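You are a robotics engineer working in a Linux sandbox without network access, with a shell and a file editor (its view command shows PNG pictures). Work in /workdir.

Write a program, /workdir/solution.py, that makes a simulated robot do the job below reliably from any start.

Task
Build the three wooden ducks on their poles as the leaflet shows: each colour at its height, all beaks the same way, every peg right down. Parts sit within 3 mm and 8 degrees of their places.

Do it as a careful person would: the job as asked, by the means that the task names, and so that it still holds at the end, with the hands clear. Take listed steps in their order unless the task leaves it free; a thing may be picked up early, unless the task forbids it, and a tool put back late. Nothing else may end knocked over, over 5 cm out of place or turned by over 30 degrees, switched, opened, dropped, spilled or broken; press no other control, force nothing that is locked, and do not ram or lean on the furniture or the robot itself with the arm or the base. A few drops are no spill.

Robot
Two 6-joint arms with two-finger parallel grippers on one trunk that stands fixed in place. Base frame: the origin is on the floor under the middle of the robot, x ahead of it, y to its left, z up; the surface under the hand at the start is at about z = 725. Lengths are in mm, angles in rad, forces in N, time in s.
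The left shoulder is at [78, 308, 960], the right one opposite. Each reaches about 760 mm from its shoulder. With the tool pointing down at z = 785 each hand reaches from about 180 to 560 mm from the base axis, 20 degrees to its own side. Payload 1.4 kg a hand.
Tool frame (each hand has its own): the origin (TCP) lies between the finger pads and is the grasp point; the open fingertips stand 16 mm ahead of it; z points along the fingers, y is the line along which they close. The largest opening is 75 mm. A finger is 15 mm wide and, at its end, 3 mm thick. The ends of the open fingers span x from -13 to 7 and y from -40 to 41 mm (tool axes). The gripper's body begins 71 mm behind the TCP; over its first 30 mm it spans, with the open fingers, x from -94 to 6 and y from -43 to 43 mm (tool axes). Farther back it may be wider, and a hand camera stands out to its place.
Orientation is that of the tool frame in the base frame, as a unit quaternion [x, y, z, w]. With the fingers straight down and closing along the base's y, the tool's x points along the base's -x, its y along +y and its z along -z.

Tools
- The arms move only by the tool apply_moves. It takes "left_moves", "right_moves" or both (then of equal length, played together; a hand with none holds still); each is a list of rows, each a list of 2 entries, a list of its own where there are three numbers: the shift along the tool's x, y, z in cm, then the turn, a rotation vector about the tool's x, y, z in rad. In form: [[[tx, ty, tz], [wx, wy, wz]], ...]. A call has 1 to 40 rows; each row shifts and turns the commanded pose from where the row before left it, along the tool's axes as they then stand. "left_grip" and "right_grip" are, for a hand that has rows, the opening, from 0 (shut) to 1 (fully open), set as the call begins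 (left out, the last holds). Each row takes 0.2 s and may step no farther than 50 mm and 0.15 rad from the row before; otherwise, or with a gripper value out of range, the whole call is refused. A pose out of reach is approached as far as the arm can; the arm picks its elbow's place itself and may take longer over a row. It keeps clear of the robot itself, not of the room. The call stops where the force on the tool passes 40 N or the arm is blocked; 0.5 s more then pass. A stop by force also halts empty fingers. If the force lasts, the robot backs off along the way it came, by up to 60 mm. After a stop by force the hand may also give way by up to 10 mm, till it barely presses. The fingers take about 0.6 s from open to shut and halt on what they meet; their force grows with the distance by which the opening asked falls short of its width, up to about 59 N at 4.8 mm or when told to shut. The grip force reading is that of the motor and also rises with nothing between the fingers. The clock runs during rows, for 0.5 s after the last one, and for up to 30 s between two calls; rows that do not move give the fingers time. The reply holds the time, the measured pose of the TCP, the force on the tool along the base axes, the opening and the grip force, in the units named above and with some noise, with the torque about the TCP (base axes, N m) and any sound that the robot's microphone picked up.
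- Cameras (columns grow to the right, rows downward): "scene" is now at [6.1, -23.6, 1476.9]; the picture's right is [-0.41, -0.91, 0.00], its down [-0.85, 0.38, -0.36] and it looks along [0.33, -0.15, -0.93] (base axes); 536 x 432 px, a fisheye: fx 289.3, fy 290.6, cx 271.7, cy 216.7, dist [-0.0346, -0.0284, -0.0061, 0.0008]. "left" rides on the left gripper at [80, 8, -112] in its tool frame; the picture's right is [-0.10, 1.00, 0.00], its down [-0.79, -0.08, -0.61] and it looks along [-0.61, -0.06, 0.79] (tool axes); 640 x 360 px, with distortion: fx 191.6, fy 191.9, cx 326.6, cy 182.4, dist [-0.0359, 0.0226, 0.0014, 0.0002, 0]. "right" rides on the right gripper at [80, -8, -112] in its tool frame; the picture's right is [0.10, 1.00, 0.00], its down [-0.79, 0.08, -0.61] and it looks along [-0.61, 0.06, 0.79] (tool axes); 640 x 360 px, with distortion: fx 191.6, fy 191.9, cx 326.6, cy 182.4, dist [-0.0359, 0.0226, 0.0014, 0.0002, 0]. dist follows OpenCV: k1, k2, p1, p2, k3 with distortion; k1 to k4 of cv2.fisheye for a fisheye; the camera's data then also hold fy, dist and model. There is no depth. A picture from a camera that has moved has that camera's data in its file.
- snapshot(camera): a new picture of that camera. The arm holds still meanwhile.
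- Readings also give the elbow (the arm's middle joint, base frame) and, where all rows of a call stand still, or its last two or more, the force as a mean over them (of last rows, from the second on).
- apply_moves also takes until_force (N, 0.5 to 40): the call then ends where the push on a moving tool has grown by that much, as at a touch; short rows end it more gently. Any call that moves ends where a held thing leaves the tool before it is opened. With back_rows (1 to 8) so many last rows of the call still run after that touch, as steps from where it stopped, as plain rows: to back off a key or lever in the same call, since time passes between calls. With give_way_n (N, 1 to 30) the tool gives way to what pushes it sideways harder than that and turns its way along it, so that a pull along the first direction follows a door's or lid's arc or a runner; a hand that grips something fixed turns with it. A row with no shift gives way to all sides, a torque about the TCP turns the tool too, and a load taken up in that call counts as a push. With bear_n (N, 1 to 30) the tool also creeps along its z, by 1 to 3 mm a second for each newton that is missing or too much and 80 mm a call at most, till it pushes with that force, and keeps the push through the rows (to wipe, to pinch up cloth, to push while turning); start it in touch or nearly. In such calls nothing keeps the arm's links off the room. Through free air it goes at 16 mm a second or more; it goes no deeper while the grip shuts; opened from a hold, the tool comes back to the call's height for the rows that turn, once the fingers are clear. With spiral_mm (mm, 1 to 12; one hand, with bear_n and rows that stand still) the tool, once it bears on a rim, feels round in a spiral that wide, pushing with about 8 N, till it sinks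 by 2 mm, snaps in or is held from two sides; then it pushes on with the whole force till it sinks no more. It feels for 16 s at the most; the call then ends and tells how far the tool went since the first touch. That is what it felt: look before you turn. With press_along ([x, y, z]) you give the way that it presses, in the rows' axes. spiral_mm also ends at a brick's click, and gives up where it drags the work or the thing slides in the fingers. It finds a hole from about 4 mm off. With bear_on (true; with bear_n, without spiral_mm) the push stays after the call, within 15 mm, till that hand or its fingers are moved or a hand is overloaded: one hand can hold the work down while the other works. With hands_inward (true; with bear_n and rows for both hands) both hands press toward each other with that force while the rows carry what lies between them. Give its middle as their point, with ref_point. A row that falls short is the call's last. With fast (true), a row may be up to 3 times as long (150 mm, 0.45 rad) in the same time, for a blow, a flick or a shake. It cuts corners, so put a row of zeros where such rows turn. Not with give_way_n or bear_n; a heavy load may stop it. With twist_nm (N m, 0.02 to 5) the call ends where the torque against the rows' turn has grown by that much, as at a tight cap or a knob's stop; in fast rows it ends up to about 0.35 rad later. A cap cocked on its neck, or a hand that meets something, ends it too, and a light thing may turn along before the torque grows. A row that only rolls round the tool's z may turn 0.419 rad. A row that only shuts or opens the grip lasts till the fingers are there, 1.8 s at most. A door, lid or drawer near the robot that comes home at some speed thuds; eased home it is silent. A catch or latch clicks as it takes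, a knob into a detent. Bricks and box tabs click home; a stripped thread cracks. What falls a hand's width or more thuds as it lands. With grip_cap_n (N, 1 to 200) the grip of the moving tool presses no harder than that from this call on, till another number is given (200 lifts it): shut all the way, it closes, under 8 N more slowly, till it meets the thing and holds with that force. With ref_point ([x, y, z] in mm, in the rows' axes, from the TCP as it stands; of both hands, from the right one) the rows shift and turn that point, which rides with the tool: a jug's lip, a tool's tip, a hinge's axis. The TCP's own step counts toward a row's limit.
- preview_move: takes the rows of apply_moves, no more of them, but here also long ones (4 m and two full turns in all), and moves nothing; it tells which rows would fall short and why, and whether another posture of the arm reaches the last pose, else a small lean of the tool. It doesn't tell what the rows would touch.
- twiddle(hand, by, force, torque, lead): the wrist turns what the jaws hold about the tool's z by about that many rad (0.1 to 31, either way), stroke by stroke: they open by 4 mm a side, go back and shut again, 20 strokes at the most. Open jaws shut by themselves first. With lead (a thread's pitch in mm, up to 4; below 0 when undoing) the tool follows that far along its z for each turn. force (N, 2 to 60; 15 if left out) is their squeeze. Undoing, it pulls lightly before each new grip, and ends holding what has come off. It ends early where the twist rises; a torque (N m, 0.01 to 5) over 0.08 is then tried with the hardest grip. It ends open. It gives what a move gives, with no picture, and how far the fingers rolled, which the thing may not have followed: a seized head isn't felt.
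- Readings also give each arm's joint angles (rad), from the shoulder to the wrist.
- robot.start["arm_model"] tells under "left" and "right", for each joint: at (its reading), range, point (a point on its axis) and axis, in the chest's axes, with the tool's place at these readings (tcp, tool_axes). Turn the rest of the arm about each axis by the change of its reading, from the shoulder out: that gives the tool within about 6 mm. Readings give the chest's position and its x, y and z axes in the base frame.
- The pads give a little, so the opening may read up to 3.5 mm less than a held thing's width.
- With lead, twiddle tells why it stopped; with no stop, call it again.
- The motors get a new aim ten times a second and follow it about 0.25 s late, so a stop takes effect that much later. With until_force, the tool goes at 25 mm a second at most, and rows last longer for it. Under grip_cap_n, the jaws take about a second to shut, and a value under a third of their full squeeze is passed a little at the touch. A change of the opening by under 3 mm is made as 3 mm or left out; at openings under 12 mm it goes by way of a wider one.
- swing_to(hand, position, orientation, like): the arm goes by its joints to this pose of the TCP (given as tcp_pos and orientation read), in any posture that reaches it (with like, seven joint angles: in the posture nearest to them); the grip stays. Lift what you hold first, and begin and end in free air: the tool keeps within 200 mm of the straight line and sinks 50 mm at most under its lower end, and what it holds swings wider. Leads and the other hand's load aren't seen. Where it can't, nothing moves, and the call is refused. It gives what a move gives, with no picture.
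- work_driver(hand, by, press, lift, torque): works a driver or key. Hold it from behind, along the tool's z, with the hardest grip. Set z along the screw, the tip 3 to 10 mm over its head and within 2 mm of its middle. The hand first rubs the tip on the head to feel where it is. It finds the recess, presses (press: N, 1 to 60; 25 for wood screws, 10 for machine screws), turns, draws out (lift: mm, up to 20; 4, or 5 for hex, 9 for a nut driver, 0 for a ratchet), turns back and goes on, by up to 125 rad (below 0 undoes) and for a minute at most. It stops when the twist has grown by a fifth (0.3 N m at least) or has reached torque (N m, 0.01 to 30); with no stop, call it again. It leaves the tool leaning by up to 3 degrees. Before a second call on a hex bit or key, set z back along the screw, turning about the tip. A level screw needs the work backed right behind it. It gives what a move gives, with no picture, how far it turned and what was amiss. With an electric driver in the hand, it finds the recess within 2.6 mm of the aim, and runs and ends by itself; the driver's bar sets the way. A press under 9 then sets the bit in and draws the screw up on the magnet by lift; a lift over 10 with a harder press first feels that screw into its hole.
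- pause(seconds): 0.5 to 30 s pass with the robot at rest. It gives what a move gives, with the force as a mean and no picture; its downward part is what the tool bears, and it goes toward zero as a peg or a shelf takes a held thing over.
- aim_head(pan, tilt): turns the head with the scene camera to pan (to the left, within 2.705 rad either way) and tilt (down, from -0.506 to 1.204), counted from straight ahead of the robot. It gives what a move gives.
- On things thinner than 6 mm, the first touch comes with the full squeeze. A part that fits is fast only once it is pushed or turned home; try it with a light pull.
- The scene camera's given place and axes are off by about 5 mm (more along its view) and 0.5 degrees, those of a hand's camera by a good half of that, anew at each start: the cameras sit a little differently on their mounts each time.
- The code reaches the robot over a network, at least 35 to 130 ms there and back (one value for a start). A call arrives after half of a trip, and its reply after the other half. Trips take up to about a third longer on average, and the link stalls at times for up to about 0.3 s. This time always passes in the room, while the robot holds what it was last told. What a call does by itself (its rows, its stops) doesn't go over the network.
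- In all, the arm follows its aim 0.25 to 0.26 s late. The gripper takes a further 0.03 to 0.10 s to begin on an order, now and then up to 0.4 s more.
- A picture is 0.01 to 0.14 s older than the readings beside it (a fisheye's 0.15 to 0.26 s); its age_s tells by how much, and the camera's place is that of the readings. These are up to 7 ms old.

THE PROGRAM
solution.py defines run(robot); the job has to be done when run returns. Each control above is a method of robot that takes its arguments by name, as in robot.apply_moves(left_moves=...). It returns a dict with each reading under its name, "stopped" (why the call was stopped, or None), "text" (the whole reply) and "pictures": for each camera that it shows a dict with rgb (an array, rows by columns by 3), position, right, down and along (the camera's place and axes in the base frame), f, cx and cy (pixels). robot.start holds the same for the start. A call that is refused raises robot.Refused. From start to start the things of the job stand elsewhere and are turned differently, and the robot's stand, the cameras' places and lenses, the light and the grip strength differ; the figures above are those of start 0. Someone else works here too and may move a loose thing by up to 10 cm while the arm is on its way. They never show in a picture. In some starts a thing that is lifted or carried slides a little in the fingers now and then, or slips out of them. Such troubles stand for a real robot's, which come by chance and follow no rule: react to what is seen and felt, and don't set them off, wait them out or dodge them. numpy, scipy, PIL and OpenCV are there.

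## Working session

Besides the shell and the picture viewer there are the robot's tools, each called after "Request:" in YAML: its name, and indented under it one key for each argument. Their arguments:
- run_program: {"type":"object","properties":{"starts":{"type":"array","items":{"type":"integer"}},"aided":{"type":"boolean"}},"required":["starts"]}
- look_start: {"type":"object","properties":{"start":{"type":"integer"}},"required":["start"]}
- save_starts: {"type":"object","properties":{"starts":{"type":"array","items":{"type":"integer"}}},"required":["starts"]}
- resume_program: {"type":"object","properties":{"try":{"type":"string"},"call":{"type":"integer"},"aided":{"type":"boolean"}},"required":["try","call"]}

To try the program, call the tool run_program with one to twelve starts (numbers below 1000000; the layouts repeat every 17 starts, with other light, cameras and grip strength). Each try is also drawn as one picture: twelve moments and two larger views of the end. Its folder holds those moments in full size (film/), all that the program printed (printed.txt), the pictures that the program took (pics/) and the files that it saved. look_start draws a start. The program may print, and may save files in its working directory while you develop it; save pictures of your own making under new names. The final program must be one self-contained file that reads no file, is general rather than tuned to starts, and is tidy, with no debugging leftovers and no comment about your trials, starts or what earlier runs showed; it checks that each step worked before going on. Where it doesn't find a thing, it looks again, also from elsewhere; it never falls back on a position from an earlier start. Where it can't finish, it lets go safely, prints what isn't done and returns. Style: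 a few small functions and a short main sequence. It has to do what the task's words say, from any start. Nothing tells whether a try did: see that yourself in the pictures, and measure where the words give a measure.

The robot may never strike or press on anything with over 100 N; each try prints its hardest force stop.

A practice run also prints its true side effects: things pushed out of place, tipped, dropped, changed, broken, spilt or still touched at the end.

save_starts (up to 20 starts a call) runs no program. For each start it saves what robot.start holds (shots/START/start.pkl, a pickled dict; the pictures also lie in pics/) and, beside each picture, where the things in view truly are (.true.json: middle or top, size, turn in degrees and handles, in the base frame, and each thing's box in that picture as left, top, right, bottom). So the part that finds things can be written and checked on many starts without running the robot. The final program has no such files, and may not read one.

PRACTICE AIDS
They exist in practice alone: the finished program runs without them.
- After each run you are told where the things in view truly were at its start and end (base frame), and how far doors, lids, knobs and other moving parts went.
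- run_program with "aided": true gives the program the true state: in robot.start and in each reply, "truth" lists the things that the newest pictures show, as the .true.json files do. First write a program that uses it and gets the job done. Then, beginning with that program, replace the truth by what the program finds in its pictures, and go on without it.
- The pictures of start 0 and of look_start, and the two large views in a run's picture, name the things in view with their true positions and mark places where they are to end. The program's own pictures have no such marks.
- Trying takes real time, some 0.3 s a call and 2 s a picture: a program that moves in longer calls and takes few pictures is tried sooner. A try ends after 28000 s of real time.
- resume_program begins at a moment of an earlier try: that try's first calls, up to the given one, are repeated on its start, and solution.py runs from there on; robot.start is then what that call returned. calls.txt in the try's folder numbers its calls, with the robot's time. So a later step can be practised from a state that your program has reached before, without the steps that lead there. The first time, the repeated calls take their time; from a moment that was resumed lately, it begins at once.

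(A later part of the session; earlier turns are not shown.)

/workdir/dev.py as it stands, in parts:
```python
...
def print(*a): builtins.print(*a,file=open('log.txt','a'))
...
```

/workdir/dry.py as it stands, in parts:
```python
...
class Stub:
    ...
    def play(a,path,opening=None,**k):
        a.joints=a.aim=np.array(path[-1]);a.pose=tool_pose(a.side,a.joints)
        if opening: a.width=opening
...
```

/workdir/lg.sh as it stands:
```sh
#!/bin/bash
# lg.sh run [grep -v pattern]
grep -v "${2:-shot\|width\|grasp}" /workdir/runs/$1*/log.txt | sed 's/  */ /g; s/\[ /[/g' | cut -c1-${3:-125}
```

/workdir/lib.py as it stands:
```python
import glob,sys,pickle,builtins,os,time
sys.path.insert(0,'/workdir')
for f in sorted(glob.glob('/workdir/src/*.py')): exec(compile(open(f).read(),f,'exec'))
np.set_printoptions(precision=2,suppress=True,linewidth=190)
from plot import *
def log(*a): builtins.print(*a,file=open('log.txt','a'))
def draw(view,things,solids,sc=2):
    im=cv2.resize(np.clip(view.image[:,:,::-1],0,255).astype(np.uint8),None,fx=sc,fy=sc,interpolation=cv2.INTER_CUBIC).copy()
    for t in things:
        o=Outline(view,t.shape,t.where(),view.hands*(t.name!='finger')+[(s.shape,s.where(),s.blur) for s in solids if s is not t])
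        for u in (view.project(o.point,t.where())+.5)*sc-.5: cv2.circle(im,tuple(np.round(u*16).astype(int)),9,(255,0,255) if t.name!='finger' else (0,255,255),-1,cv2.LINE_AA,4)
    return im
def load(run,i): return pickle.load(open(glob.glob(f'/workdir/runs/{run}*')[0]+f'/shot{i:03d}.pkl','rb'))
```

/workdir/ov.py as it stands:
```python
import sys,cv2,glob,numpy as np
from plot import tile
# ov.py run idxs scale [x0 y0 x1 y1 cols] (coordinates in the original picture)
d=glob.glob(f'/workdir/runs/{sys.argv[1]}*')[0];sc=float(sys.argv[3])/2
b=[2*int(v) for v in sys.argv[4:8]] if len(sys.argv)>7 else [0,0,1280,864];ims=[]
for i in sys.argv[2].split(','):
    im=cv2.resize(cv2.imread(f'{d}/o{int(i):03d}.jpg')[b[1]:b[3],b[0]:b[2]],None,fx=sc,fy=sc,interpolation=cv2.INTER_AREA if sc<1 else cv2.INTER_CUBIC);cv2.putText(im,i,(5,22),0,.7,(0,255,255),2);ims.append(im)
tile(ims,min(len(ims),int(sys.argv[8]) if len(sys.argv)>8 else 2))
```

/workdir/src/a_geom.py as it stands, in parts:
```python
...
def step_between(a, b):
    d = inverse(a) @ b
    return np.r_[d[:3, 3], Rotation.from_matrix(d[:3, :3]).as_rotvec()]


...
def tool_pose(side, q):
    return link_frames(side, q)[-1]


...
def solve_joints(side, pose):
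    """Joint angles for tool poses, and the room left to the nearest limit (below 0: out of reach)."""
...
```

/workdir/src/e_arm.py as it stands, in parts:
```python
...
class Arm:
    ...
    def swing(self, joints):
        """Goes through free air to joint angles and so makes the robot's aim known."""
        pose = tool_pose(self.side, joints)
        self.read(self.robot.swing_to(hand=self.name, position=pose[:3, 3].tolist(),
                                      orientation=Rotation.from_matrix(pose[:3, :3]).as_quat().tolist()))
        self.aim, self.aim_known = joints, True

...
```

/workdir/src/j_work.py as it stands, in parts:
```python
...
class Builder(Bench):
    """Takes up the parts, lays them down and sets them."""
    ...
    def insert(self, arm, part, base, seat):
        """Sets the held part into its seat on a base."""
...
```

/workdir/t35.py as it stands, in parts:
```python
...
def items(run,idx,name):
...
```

Request:
run_program:
  starts: [8,5,13,16]
  aided: true

```text
start 8: the program ran to its end; ended at 1060 s after 471 calls; force stops 1, the hardest at 40 N; side effects: sotdae body1 on the floor; sotdae neck2 on the floor; picture: runs/030_start8/film.png
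truly, at the start (base frame, mm): short pole middle [400.0, -295.0, 783.0], turned -90.0 degrees; red duck body middle [489.0, 284.0, 750.0], turned 175.0 degrees; duck neck middle [359.0, -34.0, 762.0], turned -19.0 degrees; duck head middle [342.0, 242.0, 734.0], turned -100.0 degrees; long pole middle [400.0, -355.0, 813.0], turned -90.0 degrees; yellow duck body middle [384.0, 67.0, 750.0], turned 0.0 degrees; duck neck middle [534.0, -357.0, 762.0], turned -134.0 degrees; duck head middle [359.0, 333.0, 743.0], turned -118.0 degrees; middle pole middle [400.0, -235.0, 798.0], turned -90.0 degrees; blue duck body middle [494.0, 222.0, 750.0], turned -15.0 degrees; duck neck middle [369.0, -432.0, 753.0], turned 27.0 degrees; duck head middle [388.0, 173.0, 743.0], turned 27.0 degrees; walnut stand middle [510.0, -15.0, 749.0], turned -90.0 degrees; duck kit board middle [500.0, -15.0, 736.0], turned -90.0 degrees
truly, at the end (base frame, mm): short pole middle [509.0, 151.0, 799.0], turned -86.0 degrees; red duck body middle [509.0, 145.0, 850.0], turned -86.0 degrees; duck neck middle [465.0, 294.0, 741.0], turned -13.0 degrees; duck head middle [339.0, 235.0, 734.0], turned -83.0 degrees; long pole middle [515.0, 54.0, 829.0], turned -86.0 degrees; duck neck middle [518.0, -23.0, 906.0], turned -83.0 degrees; duck head middle [435.0, 229.0, 743.0], turned 10.0 degrees; middle pole middle [521.0, -43.0, 814.0], turned -86.0 degrees; blue duck body middle [522.0, -49.0, 880.0], turned -83.0 degrees; duck head middle [397.0, 83.0, 743.0], turned 12.0 degrees; walnut stand middle [515.0, 54.0, 749.0], turned -86.0 degrees; duck kit board middle [502.0, -15.0, 736.0], turned -90.0 degrees
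truly, parts that move: ginger sweet carton back flap turns from 0 (shut) to 108 (open) degrees: 106 at the start, 106 to 106 on the way, 106 at the end; ginger sweet carton left flap turns from 0 (shut) to 108 (open) degrees: 100 at the start, 100 to 100 on the way, 100 at the end
the right arm was stopped: stopped in row 1 (right hand): the force on the tool passed its limit at 40 N (the readings are from after the stop); the commanded pose is now the measured one
the head has moved
the fingers did not close on the head
the head has moved
Not done: the head and what goes on it
Not done: the head and what goes on it

start 5: the program ran to its end; ended at 836 s after 394 calls; force stops 0; side effects: bench bag was pushed out of place; picture: runs/030_start5/film.png
truly, at the start (base frame, mm): short pole middle [350.0, -245.0, 783.0], turned -90.0 degrees; red duck body middle [474.0, 271.0, 750.0], turned -127.0 degrees; duck neck middle [293.0, -103.0, 753.0], turned 77.0 degrees; duck head middle [394.0, 413.0, 743.0], turned 144.0 degrees; long pole middle [350.0, -305.0, 813.0], turned -90.0 degrees; yellow duck body middle [338.0, 148.0, 750.0], turned -42.0 degrees; duck neck middle [315.0, -333.0, 762.0], turned -79.0 degrees; duck head middle [460.0, 439.0, 743.0], turned -160.0 degrees; middle pole middle [350.0, -185.0, 798.0], turned -90.0 degrees; blue duck body middle [323.0, 288.0, 750.0], turned 16.0 degrees; duck neck middle [478.0, -386.0, 753.0], turned -39.0 degrees; duck head middle [333.0, 429.0, 743.0], turned -81.0 degrees; walnut stand middle [460.0, 35.0, 749.0], turned -90.0 degrees; duck kit board middle [450.0, 35.0, 736.0], turned -90.0 degrees
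truly, at the end (base frame, mm): short pole middle [338.0, -258.0, 786.0], turned -90.0 degrees; red duck body middle [474.0, 271.0, 750.0], turned -127.0 degrees; duck head middle [394.0, 413.0, 743.0], turned 144.0 degrees; long pole middle [360.0, -303.0, 813.0], turned -90.0 degrees; yellow duck body middle [337.0, 148.0, 750.0], turned -42.0 degrees; duck neck middle [315.0, -333.0, 762.0], turned -79.0 degrees; duck head middle [460.0, 439.0, 743.0], turned -160.0 degrees; middle pole middle [379.0, -124.0, 750.0], turned 27.0 degrees; blue duck body middle [323.0, 288.0, 750.0], turned 16.0 degrees; duck neck middle [478.0, -386.0, 753.0], turned -39.0 degrees; duck head middle [333.0, 429.0, 743.0], turned -81.0 degrees; wooden ducks leaflet middle [736.0, 337.0, 858.0], turned -89.0 degrees
truly, parts that move: ginger sweet carton left flap turns from 0 (shut) to 108 (open) degrees: 100 at the start, 81.6 to 100 on the way, 84.7 at the end; ginger sweet carton back flap turns from 0 (shut) to 108 (open) degrees: 106 at the start, 104.5 to 106 on the way, 104.5 at the end; ginger sweet carton right flap turns from 0 (shut) to 108 (open) degrees: 98 at the start, 98 to 98 on the way, 98 at the end; ginger sweet carton front flap turns from 0 (shut) to 108 (open) degrees: 104 at the start, 104 to 104 on the way, 104 at the end
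the fingers did not close on the short pole
the short pole is not where it was
/workdir/src/h_find.py:51: RuntimeWarning: invalid value encountered in cast
  columns, rows = np.moveaxis(moved.astype(np.int32).reshape(len(poses), count, 2, -1), 2, 0)
no short pole was found
the left arm finds no clear way
Not done: the short pole and what goes on it
Not done: the middle pole and what goes on it
Not done: the long pole and what goes on it

start 13: the program ran to its end; ended at 1420 s after 588 calls; force stops 0; side effects: none; picture: runs/030_start13/film.png
truly, at the start (base frame, mm): short pole middle [450.0, -245.0, 783.0], turned -90.0 degrees; red duck body middle [500.0, 269.0, 750.0], turned -90.0 degrees; duck neck middle [469.0, -95.0, 762.0], turned -143.0 degrees; duck head middle [517.0, 439.0, 743.0], turned -171.0 degrees; long pole middle [450.0, -305.0, 813.0], turned -90.0 degrees; yellow duck body middle [560.0, 269.0, 750.0], turned -90.0 degrees; duck neck middle [562.0, -269.0, 762.0], turned 6.0 degrees; duck head middle [449.0, 394.0, 743.0], turned -23.0 degrees; middle pole middle [450.0, -185.0, 798.0], turned -90.0 degrees; blue duck body middle [414.0, 137.0, 750.0], turned -81.0 degrees; duck neck middle [574.0, -237.0, 762.0], turned -77.0 degrees; duck head middle [442.0, 317.0, 743.0], turned -136.0 degrees; walnut stand middle [560.0, 35.0, 749.0], turned -90.0 degrees; duck kit board middle [550.0, 35.0, 736.0], turned -90.0 degrees
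truly, at the end (base frame, mm): short pole middle [560.0, 132.0, 799.0], turned -89.0 degrees; red duck body middle [559.0, 125.0, 850.0], turned -89.0 degrees; duck neck middle [559.0, 151.0, 876.0], turned -89.0 degrees; duck head middle [559.0, 161.0, 903.0], turned -89.0 degrees; long pole middle [560.0, 35.0, 829.0], turned -89.0 degrees; yellow duck body middle [560.0, 28.0, 910.0], turned -89.0 degrees; duck neck middle [559.0, 54.0, 936.0], turned 0.0 degrees; duck head middle [560.0, -33.0, 933.0], turned -91.0 degrees; middle pole middle [560.0, -63.0, 814.0], turned -90.0 degrees; blue duck body middle [560.0, -69.0, 880.0], turned -90.0 degrees; duck neck middle [559.0, -43.0, 906.0], turned 0.0 degrees; duck head middle [559.0, 64.0, 963.0], turned -92.0 degrees
truly, parts that move: ginger sweet carton back flap turns from 0 (shut) to 108 (open) degrees: 106 at the start, 106 to 106 on the way, 106 at the end; ginger sweet carton left flap turns from 0 (shut) to 108 (open) degrees: 100 at the start, 100 to 100 on the way, 100 at the end
the head has slid in the fingers, or its seat has moved

start 16: the program ran to its end; ended at 1271 s after 589 calls; force stops 0; side effects: none; picture: runs/030_start16/film.png
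truly, at the start (base frame, mm): short pole middle [400.0, -345.0, 783.0], turned -90.0 degrees; red duck body middle [357.0, 38.0, 750.0], turned 179.0 degrees; duck neck middle [514.0, -252.0, 762.0], turned 18.0 degrees; duck head middle [424.0, 333.0, 743.0], turned -167.0 degrees; long pole middle [400.0, -405.0, 813.0], turned -90.0 degrees; yellow duck body middle [517.0, 274.0, 750.0], turned -125.0 degrees; duck neck middle [471.0, -482.0, 753.0], turned 161.0 degrees; duck head middle [364.0, 229.0, 743.0], turned 12.0 degrees; middle pole middle [400.0, -285.0, 798.0], turned -90.0 degrees; blue duck body middle [375.0, 128.0, 750.0], turned -45.0 degrees; duck neck middle [570.0, -429.0, 762.0], turned 25.0 degrees; duck head middle [465.0, 182.0, 743.0], turned 112.0 degrees; walnut stand middle [510.0, -65.0, 749.0], turned -90.0 degrees; duck kit board middle [500.0, -65.0, 736.0], turned -90.0 degrees
truly, at the end (base frame, mm): short pole middle [510.0, 32.0, 799.0], turned -88.0 degrees; red duck body middle [509.0, 26.0, 850.0], turned -88.0 degrees; duck neck middle [509.0, -46.0, 936.0], turned -2.0 degrees; duck head middle [508.0, 61.0, 903.0], turned -89.0 degrees; long pole middle [510.0, -65.0, 829.0], turned -89.0 degrees; yellow duck body middle [509.0, -72.0, 910.0], turned -89.0 degrees; duck neck middle [508.0, 52.0, 876.0], turned -179.0 degrees; duck head middle [509.0, -133.0, 933.0], turned -90.0 degrees; middle pole middle [510.0, -162.0, 814.0], turned -89.0 degrees; blue duck body middle [510.0, -169.0, 880.0], turned -89.0 degrees; duck neck middle [509.0, -143.0, 906.0], turned 90.0 degrees; duck head middle [509.0, -36.0, 963.0], turned -92.0 degrees
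truly, parts that move: ginger sweet carton back flap turns from 0 (shut) to 108 (open) degrees: 106 at the start, 106 to 106 on the way, 106 at the end; ginger sweet carton left flap turns from 0 (shut) to 108 (open) degrees: 100 at the start, 100 to 100 on the way, 100 at the end
```

```bash
cd /workdir; tail -qn1 runs/030*/log.txt runs/03[1-3]*/log.txt
```

```text
END calls 588 shots 263 real 1252 time 1419.7
END calls 589 shots 269 real 1109 time 1271.1
END calls 394 shots 119 real 830 time 836.4
END calls 471 shots 209 real 986 time 1059.5tail: cannot open 'runs/03[1-3]*/log.txt' for reading: No such file or directory
```

```bash
cd /workdir; ./lg.sh 030_start5 "again" 140 | head -48; cat runs/030_start5/calls.txt | head -40 | cut -c1-150
```

```text
 shot 1 l [7.5 6.3 -4.3] felt 0.84 stand 0.76 t 0.4
 shot 2 l [-2.6 0. 0.7] felt 0.88 stand 0.78 t 0.2
 shot 3 l [-1.2 -3. -0.5] felt 0.88 stand 0.80 t 0.2
 shot 4 l [0.2 1.4 -0.6] felt 0.81 stand 0.88 t 0.1
 shot 5 l [-2.6 1.1 -1.9] felt 0.97 stand 0.70 t 0.2
 shot 6 l [0.8 0.4 1. ] felt 0.85 stand 0.89 t 0.2
 shot 7 l [-0.5 -2. 0.1] felt 0.85 stand 0.76 t 0.2
 shot 8 r [7.2 6.5 6.1] felt 0.93 t 0.3
 shot 9 r [3.4 -3.6 -7.6] felt 0.88 stand 0.91 t 0.4
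 shot 10 r [-2.1 -0.1 0.2] felt 0.98 stand 0.80 t 0.2
 shot 11 r [0.4 -1.4 -1. ] felt 0.94 stand 0.85 t 0.2
 shot 12 r [-0.9 0.9 -0.5] felt 1.00 stand 0.94 t 0.1
 shot 13 r [-0.6 -0.4 0.1] felt 0.94 stand 0.85 t 0.2
 found red body 0.96 [481.64 276.16 750. ] 1.00
 found blue body 0.95 [329.32 293.5 748.78] 1.00
 found yellow body 0.94 [343.86 153.38 749.64] 1.00
 found head 0.87 [466.17 443.31 744.4 ] 1.00
 found long pole 0.86 [355.56 -300.47 812.93] 1.00
 found middle pole 0.86 [355.69 -180.42 797.83] 1.00
 found short pole 0.85 [355.68 -240.48 782.76] 1.00
 found head 0.82 [399.61 418.38 744.12] 1.00
 found neck 0.75 [299.12 -98.15 753.02] 1.00
 found neck 0.74 [320.17 -328.16 762.06] 1.00
 found neck 0.66 [482.78 -381.77 752.84] 1.00
 found head 0.63 [340.1 432.83 743.85] 1.00
PICK short pole left cost 0.6 level 0 skew 0.00 at [-7.34 0. 57.42] z [0.91 -0.06 -0.42] call 34
 shot 14 l [-0.2 1.4 -2.4] felt 0.96 stand 0.96 short po 0.83 t 0.6
 shot 15 l [-0.3 -0.1 -0. ] felt 0.97 stand 0.95 short po 0.80 t 0.5
 shot 16 l [-0.9 -0.3 0.4] felt 0.98 stand 0.90 short po 0.89 t 0.5
 grasp miss [-42.5 10. -47.29] [-0.9 0.62 2. ]
 shot 17 l [0.7 0.7 -1.2] felt 0.91 stand 0.90 short po 0.86 t 0.5
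 grasp miss [-53.69 17.35 -52.9 ] [-2.44 1.07 3.31]
 shot 18 l [-3.3 -1.2 0.5] felt 0.95 stand 0.94 short po 0.82 t 0.5
 grasp miss [-55.65 9.03 -80.1 ] [-0.16 3.12 3.52]
 width 0.0 16
MISHAP the fingers did not close on the short pole call 49
 shot 19 r [0.3 0.1 0.1] felt 1.00 stand 0.80 short po 0.92 t 1.1
 shot 20 r [1.4 1.6 -0. ] felt 1.00 stand 0.93 short po 0.76 t 0.7
PICK short pole left cost 0.8 level 0 skew 0.00 at [-7.09 1.9 57.42] z [0.88 -0.22 -0.42] call 57
 shot 21 l [5.8 3.6 -1.1] felt 0.83 stand 0.82 short po 0.21 t 1.3
MISHAP the short pole is not where it was call 61
 shot 22 r [-0.6 -1.7 -0. ] felt 0.97 stand 0.89 short po nan t 0.6
 shot 23 r [0.9 1.9 -1.6] felt 1.00 stand 0.85 short po 0.07 t 1.2
 shot 24 r [-1.1 -0.3 0.4] felt 0.97 stand 0.88 short po 0.12 t 1.3
 shot 25 r [1.9 0.6 0.6] felt 0.99 stand 0.77 short po 0.24 t 1.5
 LOST short pole
 shot 26 r [-0.3 -0.8 -0.5] felt 0.97 stand 0.85 t 0.7
 shot 27 r [-0.5 0.3 -0.3] felt 0.99 stand 0.91 t 0.6
1 0.8 s swing_to
2 4.3 s apply_moves
3 5.1 s swing_to
4 8.5 s apply_moves
5 9.8 s aim_head
6 10.9 s pause
7 11.0 s snapshot
8 15.8 s apply_moves
9 15.9 s snapshot
10 19.1 s apply_moves
11 19.2 s snapshot
12 22.0 s apply_moves
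13 22.1 s snapshot
14 25.2 s apply_moves
15 25.4 s snapshot
16 28.7 s apply_moves
17 28.8 s snapshot
18 31.2 s apply_moves
19 31.4 s snapshot
20 34.8 s apply_moves
21 34.9 s snapshot
22 38.7 s apply_moves
23 41.8 s apply_moves
24 41.9 s snapshot
25 48.2 s apply_moves
26 48.3 s snapshot
27 51.8 s apply_moves
28 51.9 s snapshot
29 54.1 s apply_moves
30 54.2 s snapshot
31 59.3 s apply_moves
32 59.4 s snapshot
33 63.1 s apply_moves
34 63.2 s snapshot
35 95.5 s apply_moves
36 104.2 s apply_moves
37 105.7 s apply_moves
38 105.8 s snapshot
39 107.7 s apply_moves
40 107.8 s snapshot
```

View /workdir/runs/030_start5/film.png

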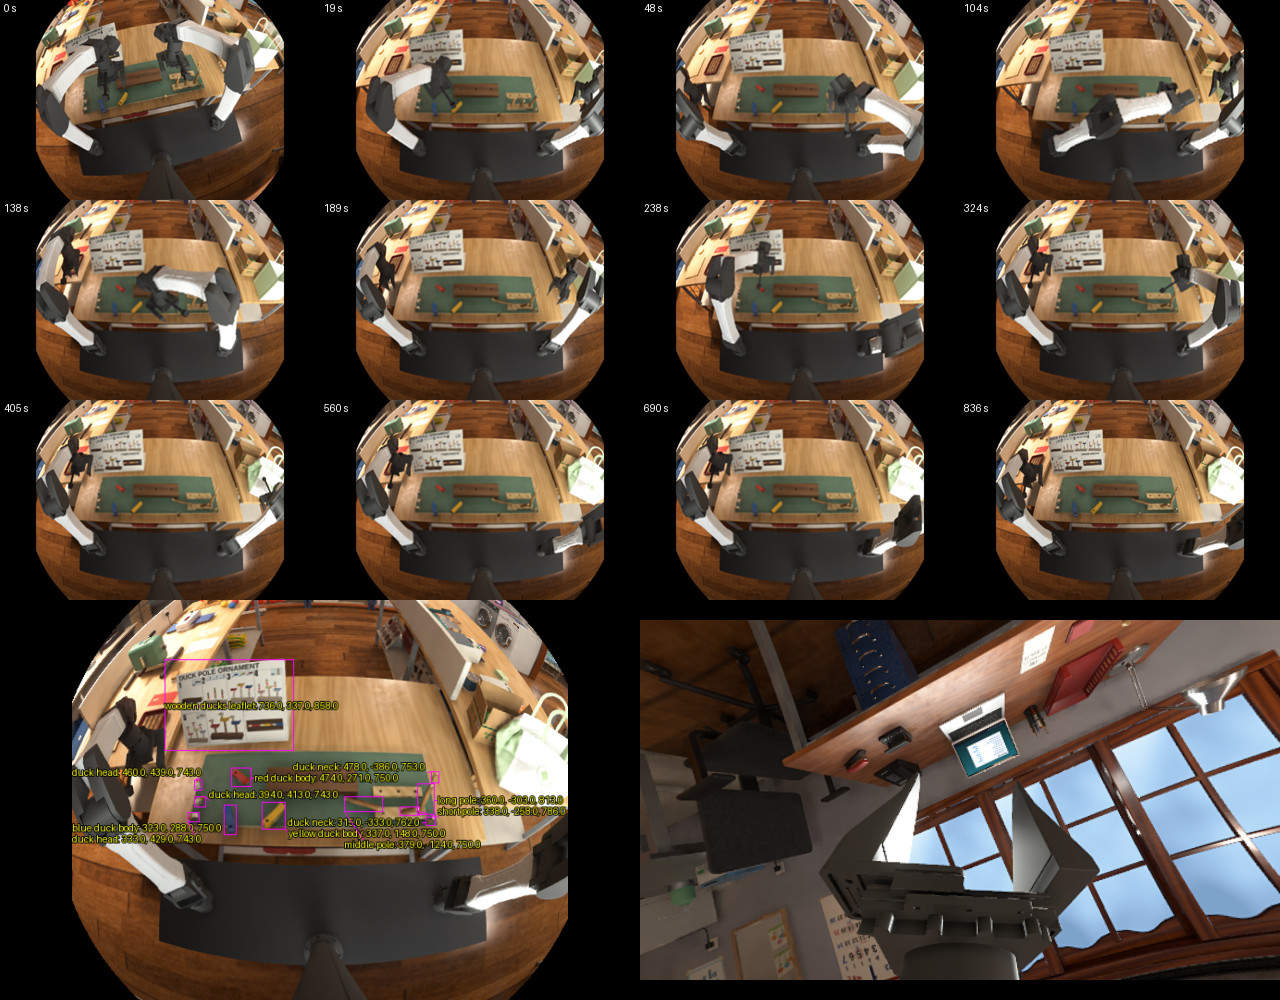

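```bash
cd /workdir; python3 - <<'E'
from lib import *
for i in range(13,26):
    r=load('030_start5',i)['read'];print(i,np.array(r['left_tcp_pos']),np.array(r['left_joint angles']),np.array(r['left_elbow']),'|',np.array(r['right_tcp_pos']),np.array(r['right_joint angles']))
E
ls runs/030_start5 | grep -v "shot\|^o[0-9]"; ./lg.sh 030_start8 "again\|found" 140 | grep -n -B22 -A12 "STOP" | cut -c1-170
```

```text
13 [220.7 479.8 997.6] [-0.79  0.05  0.    1.71  1.4   1.58 -0.28] [  84.  324. 1224.] | [ 262.6 -276.9  955.1] [ 0.11 -0.69  0.    2.44  0.79  1.55 -0.06]
14 [ 322.5 -234.8  892. ] [1.32 1.11 0.   0.72 0.77 2.6  0.93] [ 123.    50.9 1075.9] | [ 248.7 -448.8 1045.6] [-0.62  0.02  0.    1.54  1.53  1.58 -0.2 ]
15 [ 323.9 -238.7  888.8] [1.32 1.12 0.   0.73 0.74 2.6  0.93] [ 123.1   50.1 1075. ] | [ 248.4 -449.  1046. ] [-0.62  0.02  0.    1.53  1.53  1.58 -0.2 ]
16 [ 326.1 -228.8  865.1] [1.31 1.13 0.   0.8  0.7  2.59 0.91] [ 124.9   50.2 1074.1] | [ 248.5 -449.1 1046.1] [-0.62  0.02  0.    1.53  1.53  1.58 -0.2 ]
17 [ 325.4 -221.5  879.1] [1.31 1.12 0.   0.74 0.81 2.6  0.93] [ 126.1   51.  1075.1] | [ 248.5 -449.1 1046.1] [-0.62  0.02  0.    1.53  1.53  1.58 -0.2 ]
18 [ 304.5 -225.8  892.3] [1.34 1.1  0.   0.72 0.89 2.56 0.96] [ 117.9   51.9 1080. ] | [ 248.5 -449.2 1046.2] [-0.62  0.02  0.    1.53  1.53  1.58 -0.2 ]
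19 [ 357.2  415.1 1074.3] [-0.24  0.23  0.    1.19  1.52  1.83  0.01] [ 137.9  319.  1217.1] | [ 278.8 -398.8  933.3] [-0.46 -0.01  0.    2.    1.08  1.63  0.42]
20 [ 356.9  415.3 1074.3] [-0.24  0.23  0.    1.19  1.52  1.83  0.01] [ 137.9  319.  1217.1] | [242.1 -35.5 886.5] [0.97 0.54 0.   1.55 1.2  1.64 0.21]
21 [ 387.6 -224.8  806.8] [ 1.22  1.16  0.    1.13 -0.09  2.5   0.18] [ 149.9   54.  1064.9] | [ 251.  -453.2 1044.2] [-0.62  0.04  0.    1.52  1.53  1.59 -0.2 ]
22 [ 324.9  456.7 1014. ] [-0.44  0.28  0.    1.38  1.45  1.71 -0.1 ] [ 143.   339.  1213.9] | [237.6 -85.2 947.9] [ 0.94 -0.15  0.    2.1   0.82  1.67 -0.  ]
23 [ 324.8  456.7 1014. ] [-0.44  0.28  0.    1.38  1.45  1.71 -0.1 ] [ 143.   339.  1213.9] | [318.8 -23.4 909.3] [0.83 0.83 0.   0.98 1.52 1.64 0.17]
24 [ 324.6  456.6 1014. ] [-0.44  0.28  0.    1.38  1.45  1.71 -0.1 ] [ 143.   339.  1213.9] | [ 228.2 -165.6  948.7] [ 0.67 -0.46  0.    2.31  0.89  1.42 -0.58]
25 [ 324.1  456.6 1014.1] [-0.44  0.27  0.    1.38  1.45  1.71 -0.1 ] [ 143.   339.  1213.9] | [ 323.8 -405.2  897.6] [-0.45  0.35  0.    1.76  1.14  1.54  0.33]
calls.txt
film
film.png
log.txt
pics
printed.txt
rec.pkl
solution.py
246- width 41.6 44.2
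247- shot 180 l [0. 0.1 -0.3] felt 0.87 stand 0.74 head 0.79 t 1.1
248-TO 0 cost 0.0 [503.21 101.46 898.55] z [0.86 0.02 -0.51] call 395
249- lookout [-46.84 -242.82 36.96] own [-146.55 16.92 16.13]
250- shot 181 rl [2.4 -1.2 -0.3] [-1.4 -0.4 -1.5] felt 0.90 short po 0.91 red body 0.71 head 0.72 neck 0.73 t 1.1
251- drift [-4.35 2.16 -8.1 ]
252- shot 183 rl [-0.1 0. 0. ] [0.5 0.2 0.4] felt 0.97 stand 0.87 short po 0.95 red body 0.70 head 0.70 neck 0.67 t 1.6
253- shot 185 rl [-0. 0. 0.] [0. -0.2 0.1] felt 0.96 stand 0.90 short po 0.91 red body 0.72 head 0.61 neck 0.62 t 2.4
254- hover 0 [1.64 -0.14 2.22] [0.45 0.45 0. ] [0.45 -0.11 -1.36]
255- lean [-4.41 3.8 -7.28]
256- shot 187 rl [-0. 0.1 0. ] [0.2 0.1 -0. ] felt 0.93 stand 0.94 short po 0.95 red body 0.69 head 0.71 neck 0.60 t 1.4
257- seen [-0.93 0.76 -7.14] [3.11 -3.81 -1.38]
258- pressed [-0.73 0.01 -10.32]
259- shot 189 rl [-0. 0.1 0. ] [0. -0.2 -0.5] felt 0.84 stand 0.90 short po 0.93 red body 0.48 head 0.66 neck 0.73 t 2.1
260- seat [-1.31 0.53 -9.67] [3.83 -2.91 -1.93] [2. -0.5 1.7]
261- shot 191 rl [0. 0.1 0. ] [-0.1 0.6 -0.1] felt 0.76 stand 0.87 head 0.68 t 1.5
262- after 0.68 [0.02 0.05 0.77 0.02 -0. -1.94]
263-PICK head right cost 2.5 level 0 skew -0.26 at [-8.89 0. 22.46] z [0.12 0.76 -0.64] call 416
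264- shot 193 r [1.6 -0.5 -0.8] felt 0.97 head 0.79 t 0.2
265- shot 194 r [-2.1 1. -0.2] felt 0.99 head 0.76 t 0.2
266- shot 195 r [-0.1 0.1 -0.5] felt 0.97 head 0.80 t 0.1
267- grasp miss [1.09 0.53 -0.18] [0.03 0.24 0.19]
268:STOP apply_moves stopped in row 1 (right hand): the force on the tool passed its limit at 40 N (the readings are from after the stop); the c
269-MISHAP the right arm was stopped: stopped in row 1 (right hand): the force on the tool passed its limit at 40 N (the readings are from after
270-PICK head right cost 2.5 level 0 skew -0.26 at [-8.89 0. 22.46] z [0.12 0.76 -0.64] call 427
271- shot 196 r [0. -1.3 -1. ] felt 0.87 head 0.85 t 0.4
272-MISHAP the head has moved call 429
273-PICK head right cost 1.8 level 0 skew 0.00 at [8.1 8.5 16.13] z [0.75 0.16 -0.64] call 430
274- shot 197 r [0.2 -1. -1.1] felt 0.97 stand 0.68 head 0.77 t 0.9
275- shot 198 r [-2.5 0.4 -1.1] felt 0.97 stand 0.79 head 0.80 t 0.4
276- shot 199 r [-0.2 0. 0.1] felt 0.98 stand 0.77 head 0.81 t 0.4
277- grasp miss [-6.68 -7.26 -44.19] [-8.42 5.38 -12.74]
278- shot 200 r [-0. -0.1 -0.2] felt 0.98 stand 0.75 head 0.74 t 0.4
279- grasp miss [-9.92 -6.33 -45.97] [-8.63 5.14 -12.58]
280- shot 201 r [0.3 -0.1 0.3] felt 0.98 stand 0.77 head 0.74 t 0.4
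```

```bash
cd /workdir; python3 - <<'E'
from lib import *
for i in range(191,209):
    p=load('030_start8',i);r=p['read'];print(i,np.array(r['right_tcp_pos']),np.array(r['right_joint angles']),np.array(r['right_elbow']),np.array(r['right_ft_force']),[np.round(t['centre'][:2]) for t in p['truth'] if 'stand' in t['name'] or 'yellow' in t['name']])
E
sed -n 414,434p runs/030_start8/calls.txt | tr '\n' ';'; python3 ov.py 030_start8 193,195,196,197 0.8
```

```text
191 [413.8  -1.4 951.5] [ 0.43  0.53  0.    1.49  0.81  0.5  -1.26] [ 199.1 -236.9 1188.2] [-0.7 -0.9  1.4] [array([509., -22.]), array([510., -15.])]
192 [413.8  -1.4 951.5] [ 0.43  0.53  0.    1.49  0.81  0.5  -1.26] [ 199.1 -236.9 1188.2] [-0.7 -0.9  1.4] [array([509., -22.]), array([510., -15.])]
193 [316.4 215.  806.4] [ 1.12  0.81  0.    1.69 -0.29  1.5  -0.38] [ 152. -110. 1142.] [0.8 0.4 2.6] [array([509., -22.]), array([510., -15.])]
194 [322.7 221.7 770.9] [ 1.11  0.92  0.    1.62 -0.32  1.5  -0.38] [ 162.   -92.9 1118.7] [-2.5 -3.7  1.5] [array([509., -22.]), array([510., -15.])]
195 [333.6 230.7 755.3] [ 1.1   1.    0.    1.54 -0.33  1.5  -0.38] [ 168.9  -84.1 1101.9] [-3.2 -3.4  1.7] [array([509., -22.]), array([510., -15.])]
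196 [321.5 211.6 793.2] [ 1.11  0.84  0.    1.68 -0.3   1.5  -0.38] [ 157.1 -106.  1136.1] [ 2.4  4.7 -2.7] [array([511., -21.]), array([511., -15.])]
197 [308.9 225.5 800.4] [1.24 0.98 0.   1.24 0.28 2.12 0.58] [ 137.1  -73.  1106. ] [-1.1 -7.1  1.1] [array([511., -21.]), array([511., -15.])]
198 [303.2 216.1 784.8] [1.24 0.98 0.   1.31 0.24 2.08 0.56] [ 137.9  -74.9 1107.8] [ 2.8  8.6 -2.2] [array([511., -21.]), array([511., -15.])]
199 [303.1 216.  784.7] [1.24 0.98 0.   1.31 0.24 2.08 0.56] [ 138.   -74.  1107.9] [ 2.   5.8 -2.1] [array([511., -21.]), array([511., -15.])]
200 [303.6 217.1 788.4] [1.24 0.97 0.   1.31 0.24 2.08 0.56] [ 137.9  -76.  1110.1] [ 2.   5.4 -2.1] [array([511., -21.]), array([511., -15.])]
201 [303.1 217.2 788.1] [1.24 0.97 0.   1.31 0.24 2.08 0.56] [ 138.   -74.8 1110. ] [ 2.2  4.8 -1.8] [array([511., -21.]), array([511., -15.])]
202 [301.5 215.4 786.1] [1.24 0.96 0.   1.32 0.23 2.08 0.56] [ 137.   -76.1 1109.8] [ 0.7  4.9 -1.1] [array([511., -21.]), array([511., -15.])]
203 [ 261.5 -393.9  858. ] [-0.49  0.11  0.    2.22  0.82  1.48 -0.09] [ 104.1 -322.7 1221.9] [ 2.7 -0.7 -0.4] [array([511., -25.]), array([511., -19.])]
204 [ 261.3 -393.9  858. ] [-0.49  0.11  0.    2.22  0.82  1.48 -0.09] [ 102.9 -323.  1222. ] [ 2.7 -0.3 -1.2] [array([511., -25.])]
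205 [ 261.  -393.8  858. ] [-0.49  0.11  0.    2.22  0.82  1.48 -0.09] [ 102.9 -323.  1222. ] [ 2.5 -0.3 -0.6] [array([511., -25.]), array([511., -19.])]
206 [341.9 237.7 772.5] [1.18 1.26 0.   0.75 0.63 2.09 0.81] [ 164.   -50.  1042.1] [-3.7 -8.4  0.4] [array([187., 246.]), array([515.,  54.])]
207 [347.6 244.2 759.5] [1.18 1.51 0.   0.27 0.91 2.15 0.95] [167.  -37.1 975. ] [-2.3 -0.2  3.2] [array([187., 246.]), array([515.,  54.])]
208 [347.2 259.9 761.6] [1.2  1.47 0.   0.4  0.77 2.19 0.98] [161.  -36.  987.8] [-3.4 -5.4  4.1] [array([187., 246.]), array([515.,  54.])]
414 965.0 s apply_moves;415 965.1 s snapshot;416 965.2 s snapshot;417 971.9 s apply_moves;418 975.8 s apply_moves;419 975.9 s snapshot;420 979.4 s apply_moves;421 979.5 s snapshot;422 982.9 s apply_moves;423 983.0 s snapshot;424 984.2 s apply_moves;425 985.4 s pause;426 986.2 s swing_to;427 988.1 s apply_moves;428 989.2 s apply_moves;429 989.3 s snapshot;430 990.8 s pause;431 994.2 s apply_moves;432 994.4 s snapshot;433 996.6 s apply_moves;434 996.7 s snapshot;
```

View /workdir/v/a.png

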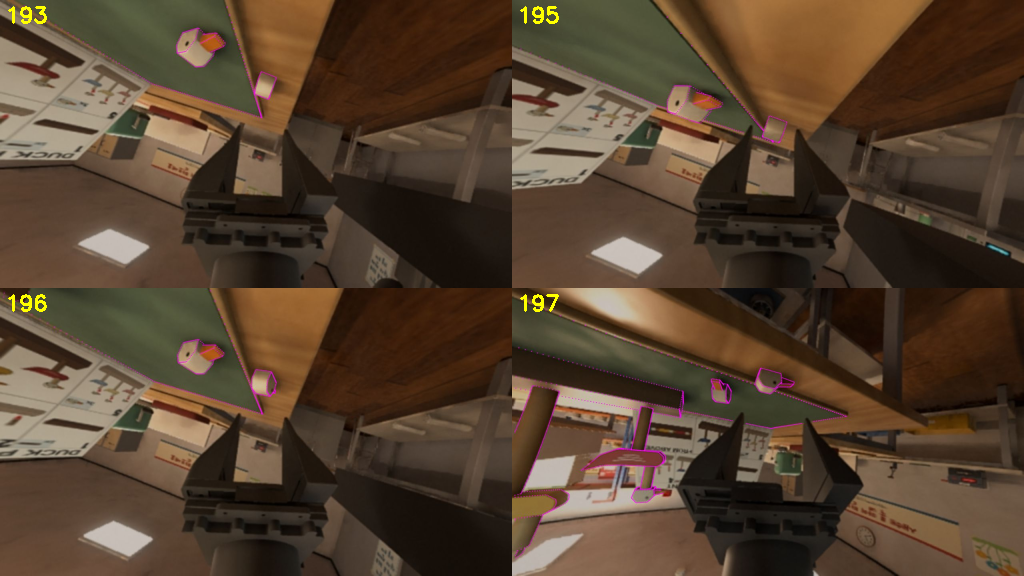

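```bash
cd /workdir; cp solution.py dev_solution.py; cat > solution.py <<'E'
import sys
sys.path.insert(0,'/workdir')
from lib import *
def run(robot):
    b=Builder(robot);rng=np.random.default_rng(0)
    for arm in b.arms:
        arm.swing(arm.joints);arm.play([arm.parking])
    out=[]
    for arm in b.arms:
        n=0
        while n<(500 if arm.side<0 else 100):
            q=rng.uniform((0.3,-1,0.1,-1.4,0.2,-1.9),(1.6,1.7,2.9,1.4,2.9,1.9));T=tool_pose(arm.side,q)
            if not(T[0,3]>170 and 730<T[2,3]<1100 and T[2,2]<0.2 and solve_joints(arm.side,T)[1]>0.03 and abs(solve_joints(arm.side,T)[0]-q).max()<1e-3): continue
            n+=1
            path=np.linspace(arm.aim,q,9);P=tool_pose(arm.side,path)
            rows=[(step_between(a,c).reshape(2,3)*[[0.1],[1]]).tolist() for a,c in zip(P,P[1:])]
            try: r=robot.preview_move(**{arm.name+'_moves':rows});t=r['text']
            except Exception as e: t='EXC '+str(e)
            out.append((arm.side,arm.aim,q,t))
    pickle.dump(out,open('probe.pkl','wb'))
    arm=b.arms[0];q=np.array([1.45,1.0,0.9,0.7,2.4,0.9])
    orig=robot.apply_moves
    class W:
        def apply_moves(s,**k):
            r=orig(**k);log({k:v for k,v in r.items() if k!='pictures'});return r
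    arm.robot=W();arm.play([q+[0,-.2,-.2,0,0,0]]);log(arm.joints,arm.aim)
E
```

```text
(no output)
```

Request:
run_program:
  starts: [13]

```text
start 13: the program ran to its end; ended at 54 s after 606 calls; force stops 0; side effects: none; picture: runs/031_start13/film.png
truly, at the start (base frame, mm): short pole middle [450.0, -245.0, 783.0], turned -90.0 degrees; red duck body middle [500.0, 269.0, 750.0], turned -90.0 degrees; duck neck middle [469.0, -95.0, 762.0], turned -143.0 degrees; duck head middle [517.0, 439.0, 743.0], turned -171.0 degrees; long pole middle [450.0, -305.0, 813.0], turned -90.0 degrees; yellow duck body middle [560.0, 269.0, 750.0], turned -90.0 degrees; duck neck middle [562.0, -269.0, 762.0], turned 6.0 degrees; duck head middle [449.0, 394.0, 743.0], turned -23.0 degrees; middle pole middle [450.0, -185.0, 798.0], turned -90.0 degrees; blue duck body middle [414.0, 137.0, 750.0], turned -81.0 degrees; duck neck middle [574.0, -237.0, 762.0], turned -77.0 degrees; duck head middle [442.0, 317.0, 743.0], turned -136.0 degrees; walnut stand middle [560.0, 35.0, 749.0], turned -90.0 degrees; duck kit board middle [550.0, 35.0, 736.0], turned -90.0 degrees
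truly, at the end (base frame, mm): short pole middle [450.0, -245.0, 783.0], turned -90.0 degrees; red duck body middle [500.0, 269.0, 750.0], turned -90.0 degrees; duck neck middle [469.0, -95.0, 762.0], turned -143.0 degrees; duck head middle [517.0, 439.0, 743.0], turned -171.0 degrees; long pole middle [450.0, -305.0, 813.0], turned -90.0 degrees; yellow duck body middle [560.0, 269.0, 750.0], turned -90.0 degrees; duck neck middle [562.0, -269.0, 762.0], turned 6.0 degrees; duck head middle [449.0, 394.0, 743.0], turned -23.0 degrees; middle pole middle [450.0, -185.0, 798.0], turned -90.0 degrees; blue duck body middle [414.0, 137.0, 750.0], turned -81.0 degrees; duck neck middle [574.0, -237.0, 762.0], turned -77.0 degrees; duck head middle [442.0, 317.0, 743.0], turned -136.0 degrees
```

```bash
cd /workdir; cut -c1-1500 runs/031*/log.txt | tail -n 2; python3 - <<'E'
from lib import *
o=pickle.load(open(glob.glob('runs/031*/probe.pkl')[0],'rb'))
import re,collections
c=collections.Counter(re.sub(r'-?\d+\.?\d*','#',t)[:420] for *_,t in o)
for k,v in c.most_common(8): print(v,k)
E
```

```text
{'stopped': None, 'text': "time_s: 54.4\nleft_tcp_pos: [243.0, -279.7, 1076.3]\nleft_orientation: [0.052, 0.839, -0.233, 0.489]\nleft_ft_force: [0.0, 4.7, -2.1]\nleft_ft_torque: [0.15, 0.04, -0.05]\nleft_width: 75.1\nleft_grasp_force: 0.1\nleft_joint angles: [1.426, 0.789, 0.0, 0.696, 0.73, 2.381, 0.88]\nleft_elbow: [89.9, 95.2, 1146.0]\nleft hand out of reach, approached as far as the arm can: row 5 (row 5: the arm would meet the other arm; short by 12.0 mm and 0.017 rad)\nright_tcp_pos: [221.5, -481.4, 998.7]\nright_orientation: [0.243, 0.97, -0.001, -0.002]\nright_ft_force: [0.1, -1.3, 0.0]\nright_ft_torque: [-0.05, 0.0, 0.03]\nright_width: 75.1\nright_grasp_force: 0.1\nright_joint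 angles: [-0.787, 0.052, 0.0, 1.698, 1.395, 1.576, -0.297]\nright_elbow: [84.0, -324.1, 1223.9]\nleft joints allow a turn about the tool's z of: [0.0, -0.349]\nthe left forearm leant on something, up to 5 N\nchest position: [0.2, 0.1, 960.1]\nchest axes: [[1.0, 0.0, 0.0], [0.0, 1.0, 0.0], [0.0, 0.0, 1.0]]\nhead pan, tilt: [-0.164, 1.201]", 'time_s': 54.4, 'left_tcp_pos': [243.0, -279.7, 1076.3], 'left_orientation': [0.052, 0.839, -0.233, 0.489], 'left_ft_force': [0.0, 4.7, -2.1], 'left_ft_torque': [0.15, 0.04, -0.05], 'left_width': 75.1, 'left_grasp_force': 0.1, 'left_joint angles': [1.426, 0.789, 0.0, 0.696, 0.73, 2.381, 0.88], 'left_elbow': [89.9, 95.2, 1146.0], 'left hand out of reach, approached as far as the arm can': 'row 5 (row 5: the arm would meet the other arm; short by 12.0 mm and 0.01
[1.43 0.79 0.7  0.72 2.38 0.88] [1.45 0.8  0.7  0.7  2.4  0.9 ]
486 every row is in reach
33 right hand would fall short: row # (row #: the arm would meet the robot's body; short by # mm and # rad; no clear posture reaches the last pose from here; it does with the tool turned by [#, #, #] rad about the base axes)
20 right hand would fall short: row # (row #: the arm would meet the robot's body; short by # mm and # rad; no clear posture reaches the last pose from here)
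15 right hand would fall short: row #, # (row #: the arm would meet the robot's body; short by # mm and # rad; no clear posture reaches the last pose from here)
10 right hand would fall short: row #, #, # (row #: the arm would meet the robot's body; short by # mm and # rad; no clear posture reaches the last pose from here)
5 left hand would fall short: row #, # (row #: the arm would meet the robot's body; short by # mm and # rad; no clear posture reaches the last pose from here; it does with the tool turned by [#, #, #] rad about the base axes)
5 left hand would fall short: row # (row #: the arm would meet the robot's body; short by # mm and # rad; no clear posture reaches the last pose from here)
5 right hand would fall short: row #, # (row #: the arm would meet the robot's body; short by # mm and # rad; no clear posture reaches the last pose from here; it does with the tool turned by [#, #, #] rad about the base axes)
```

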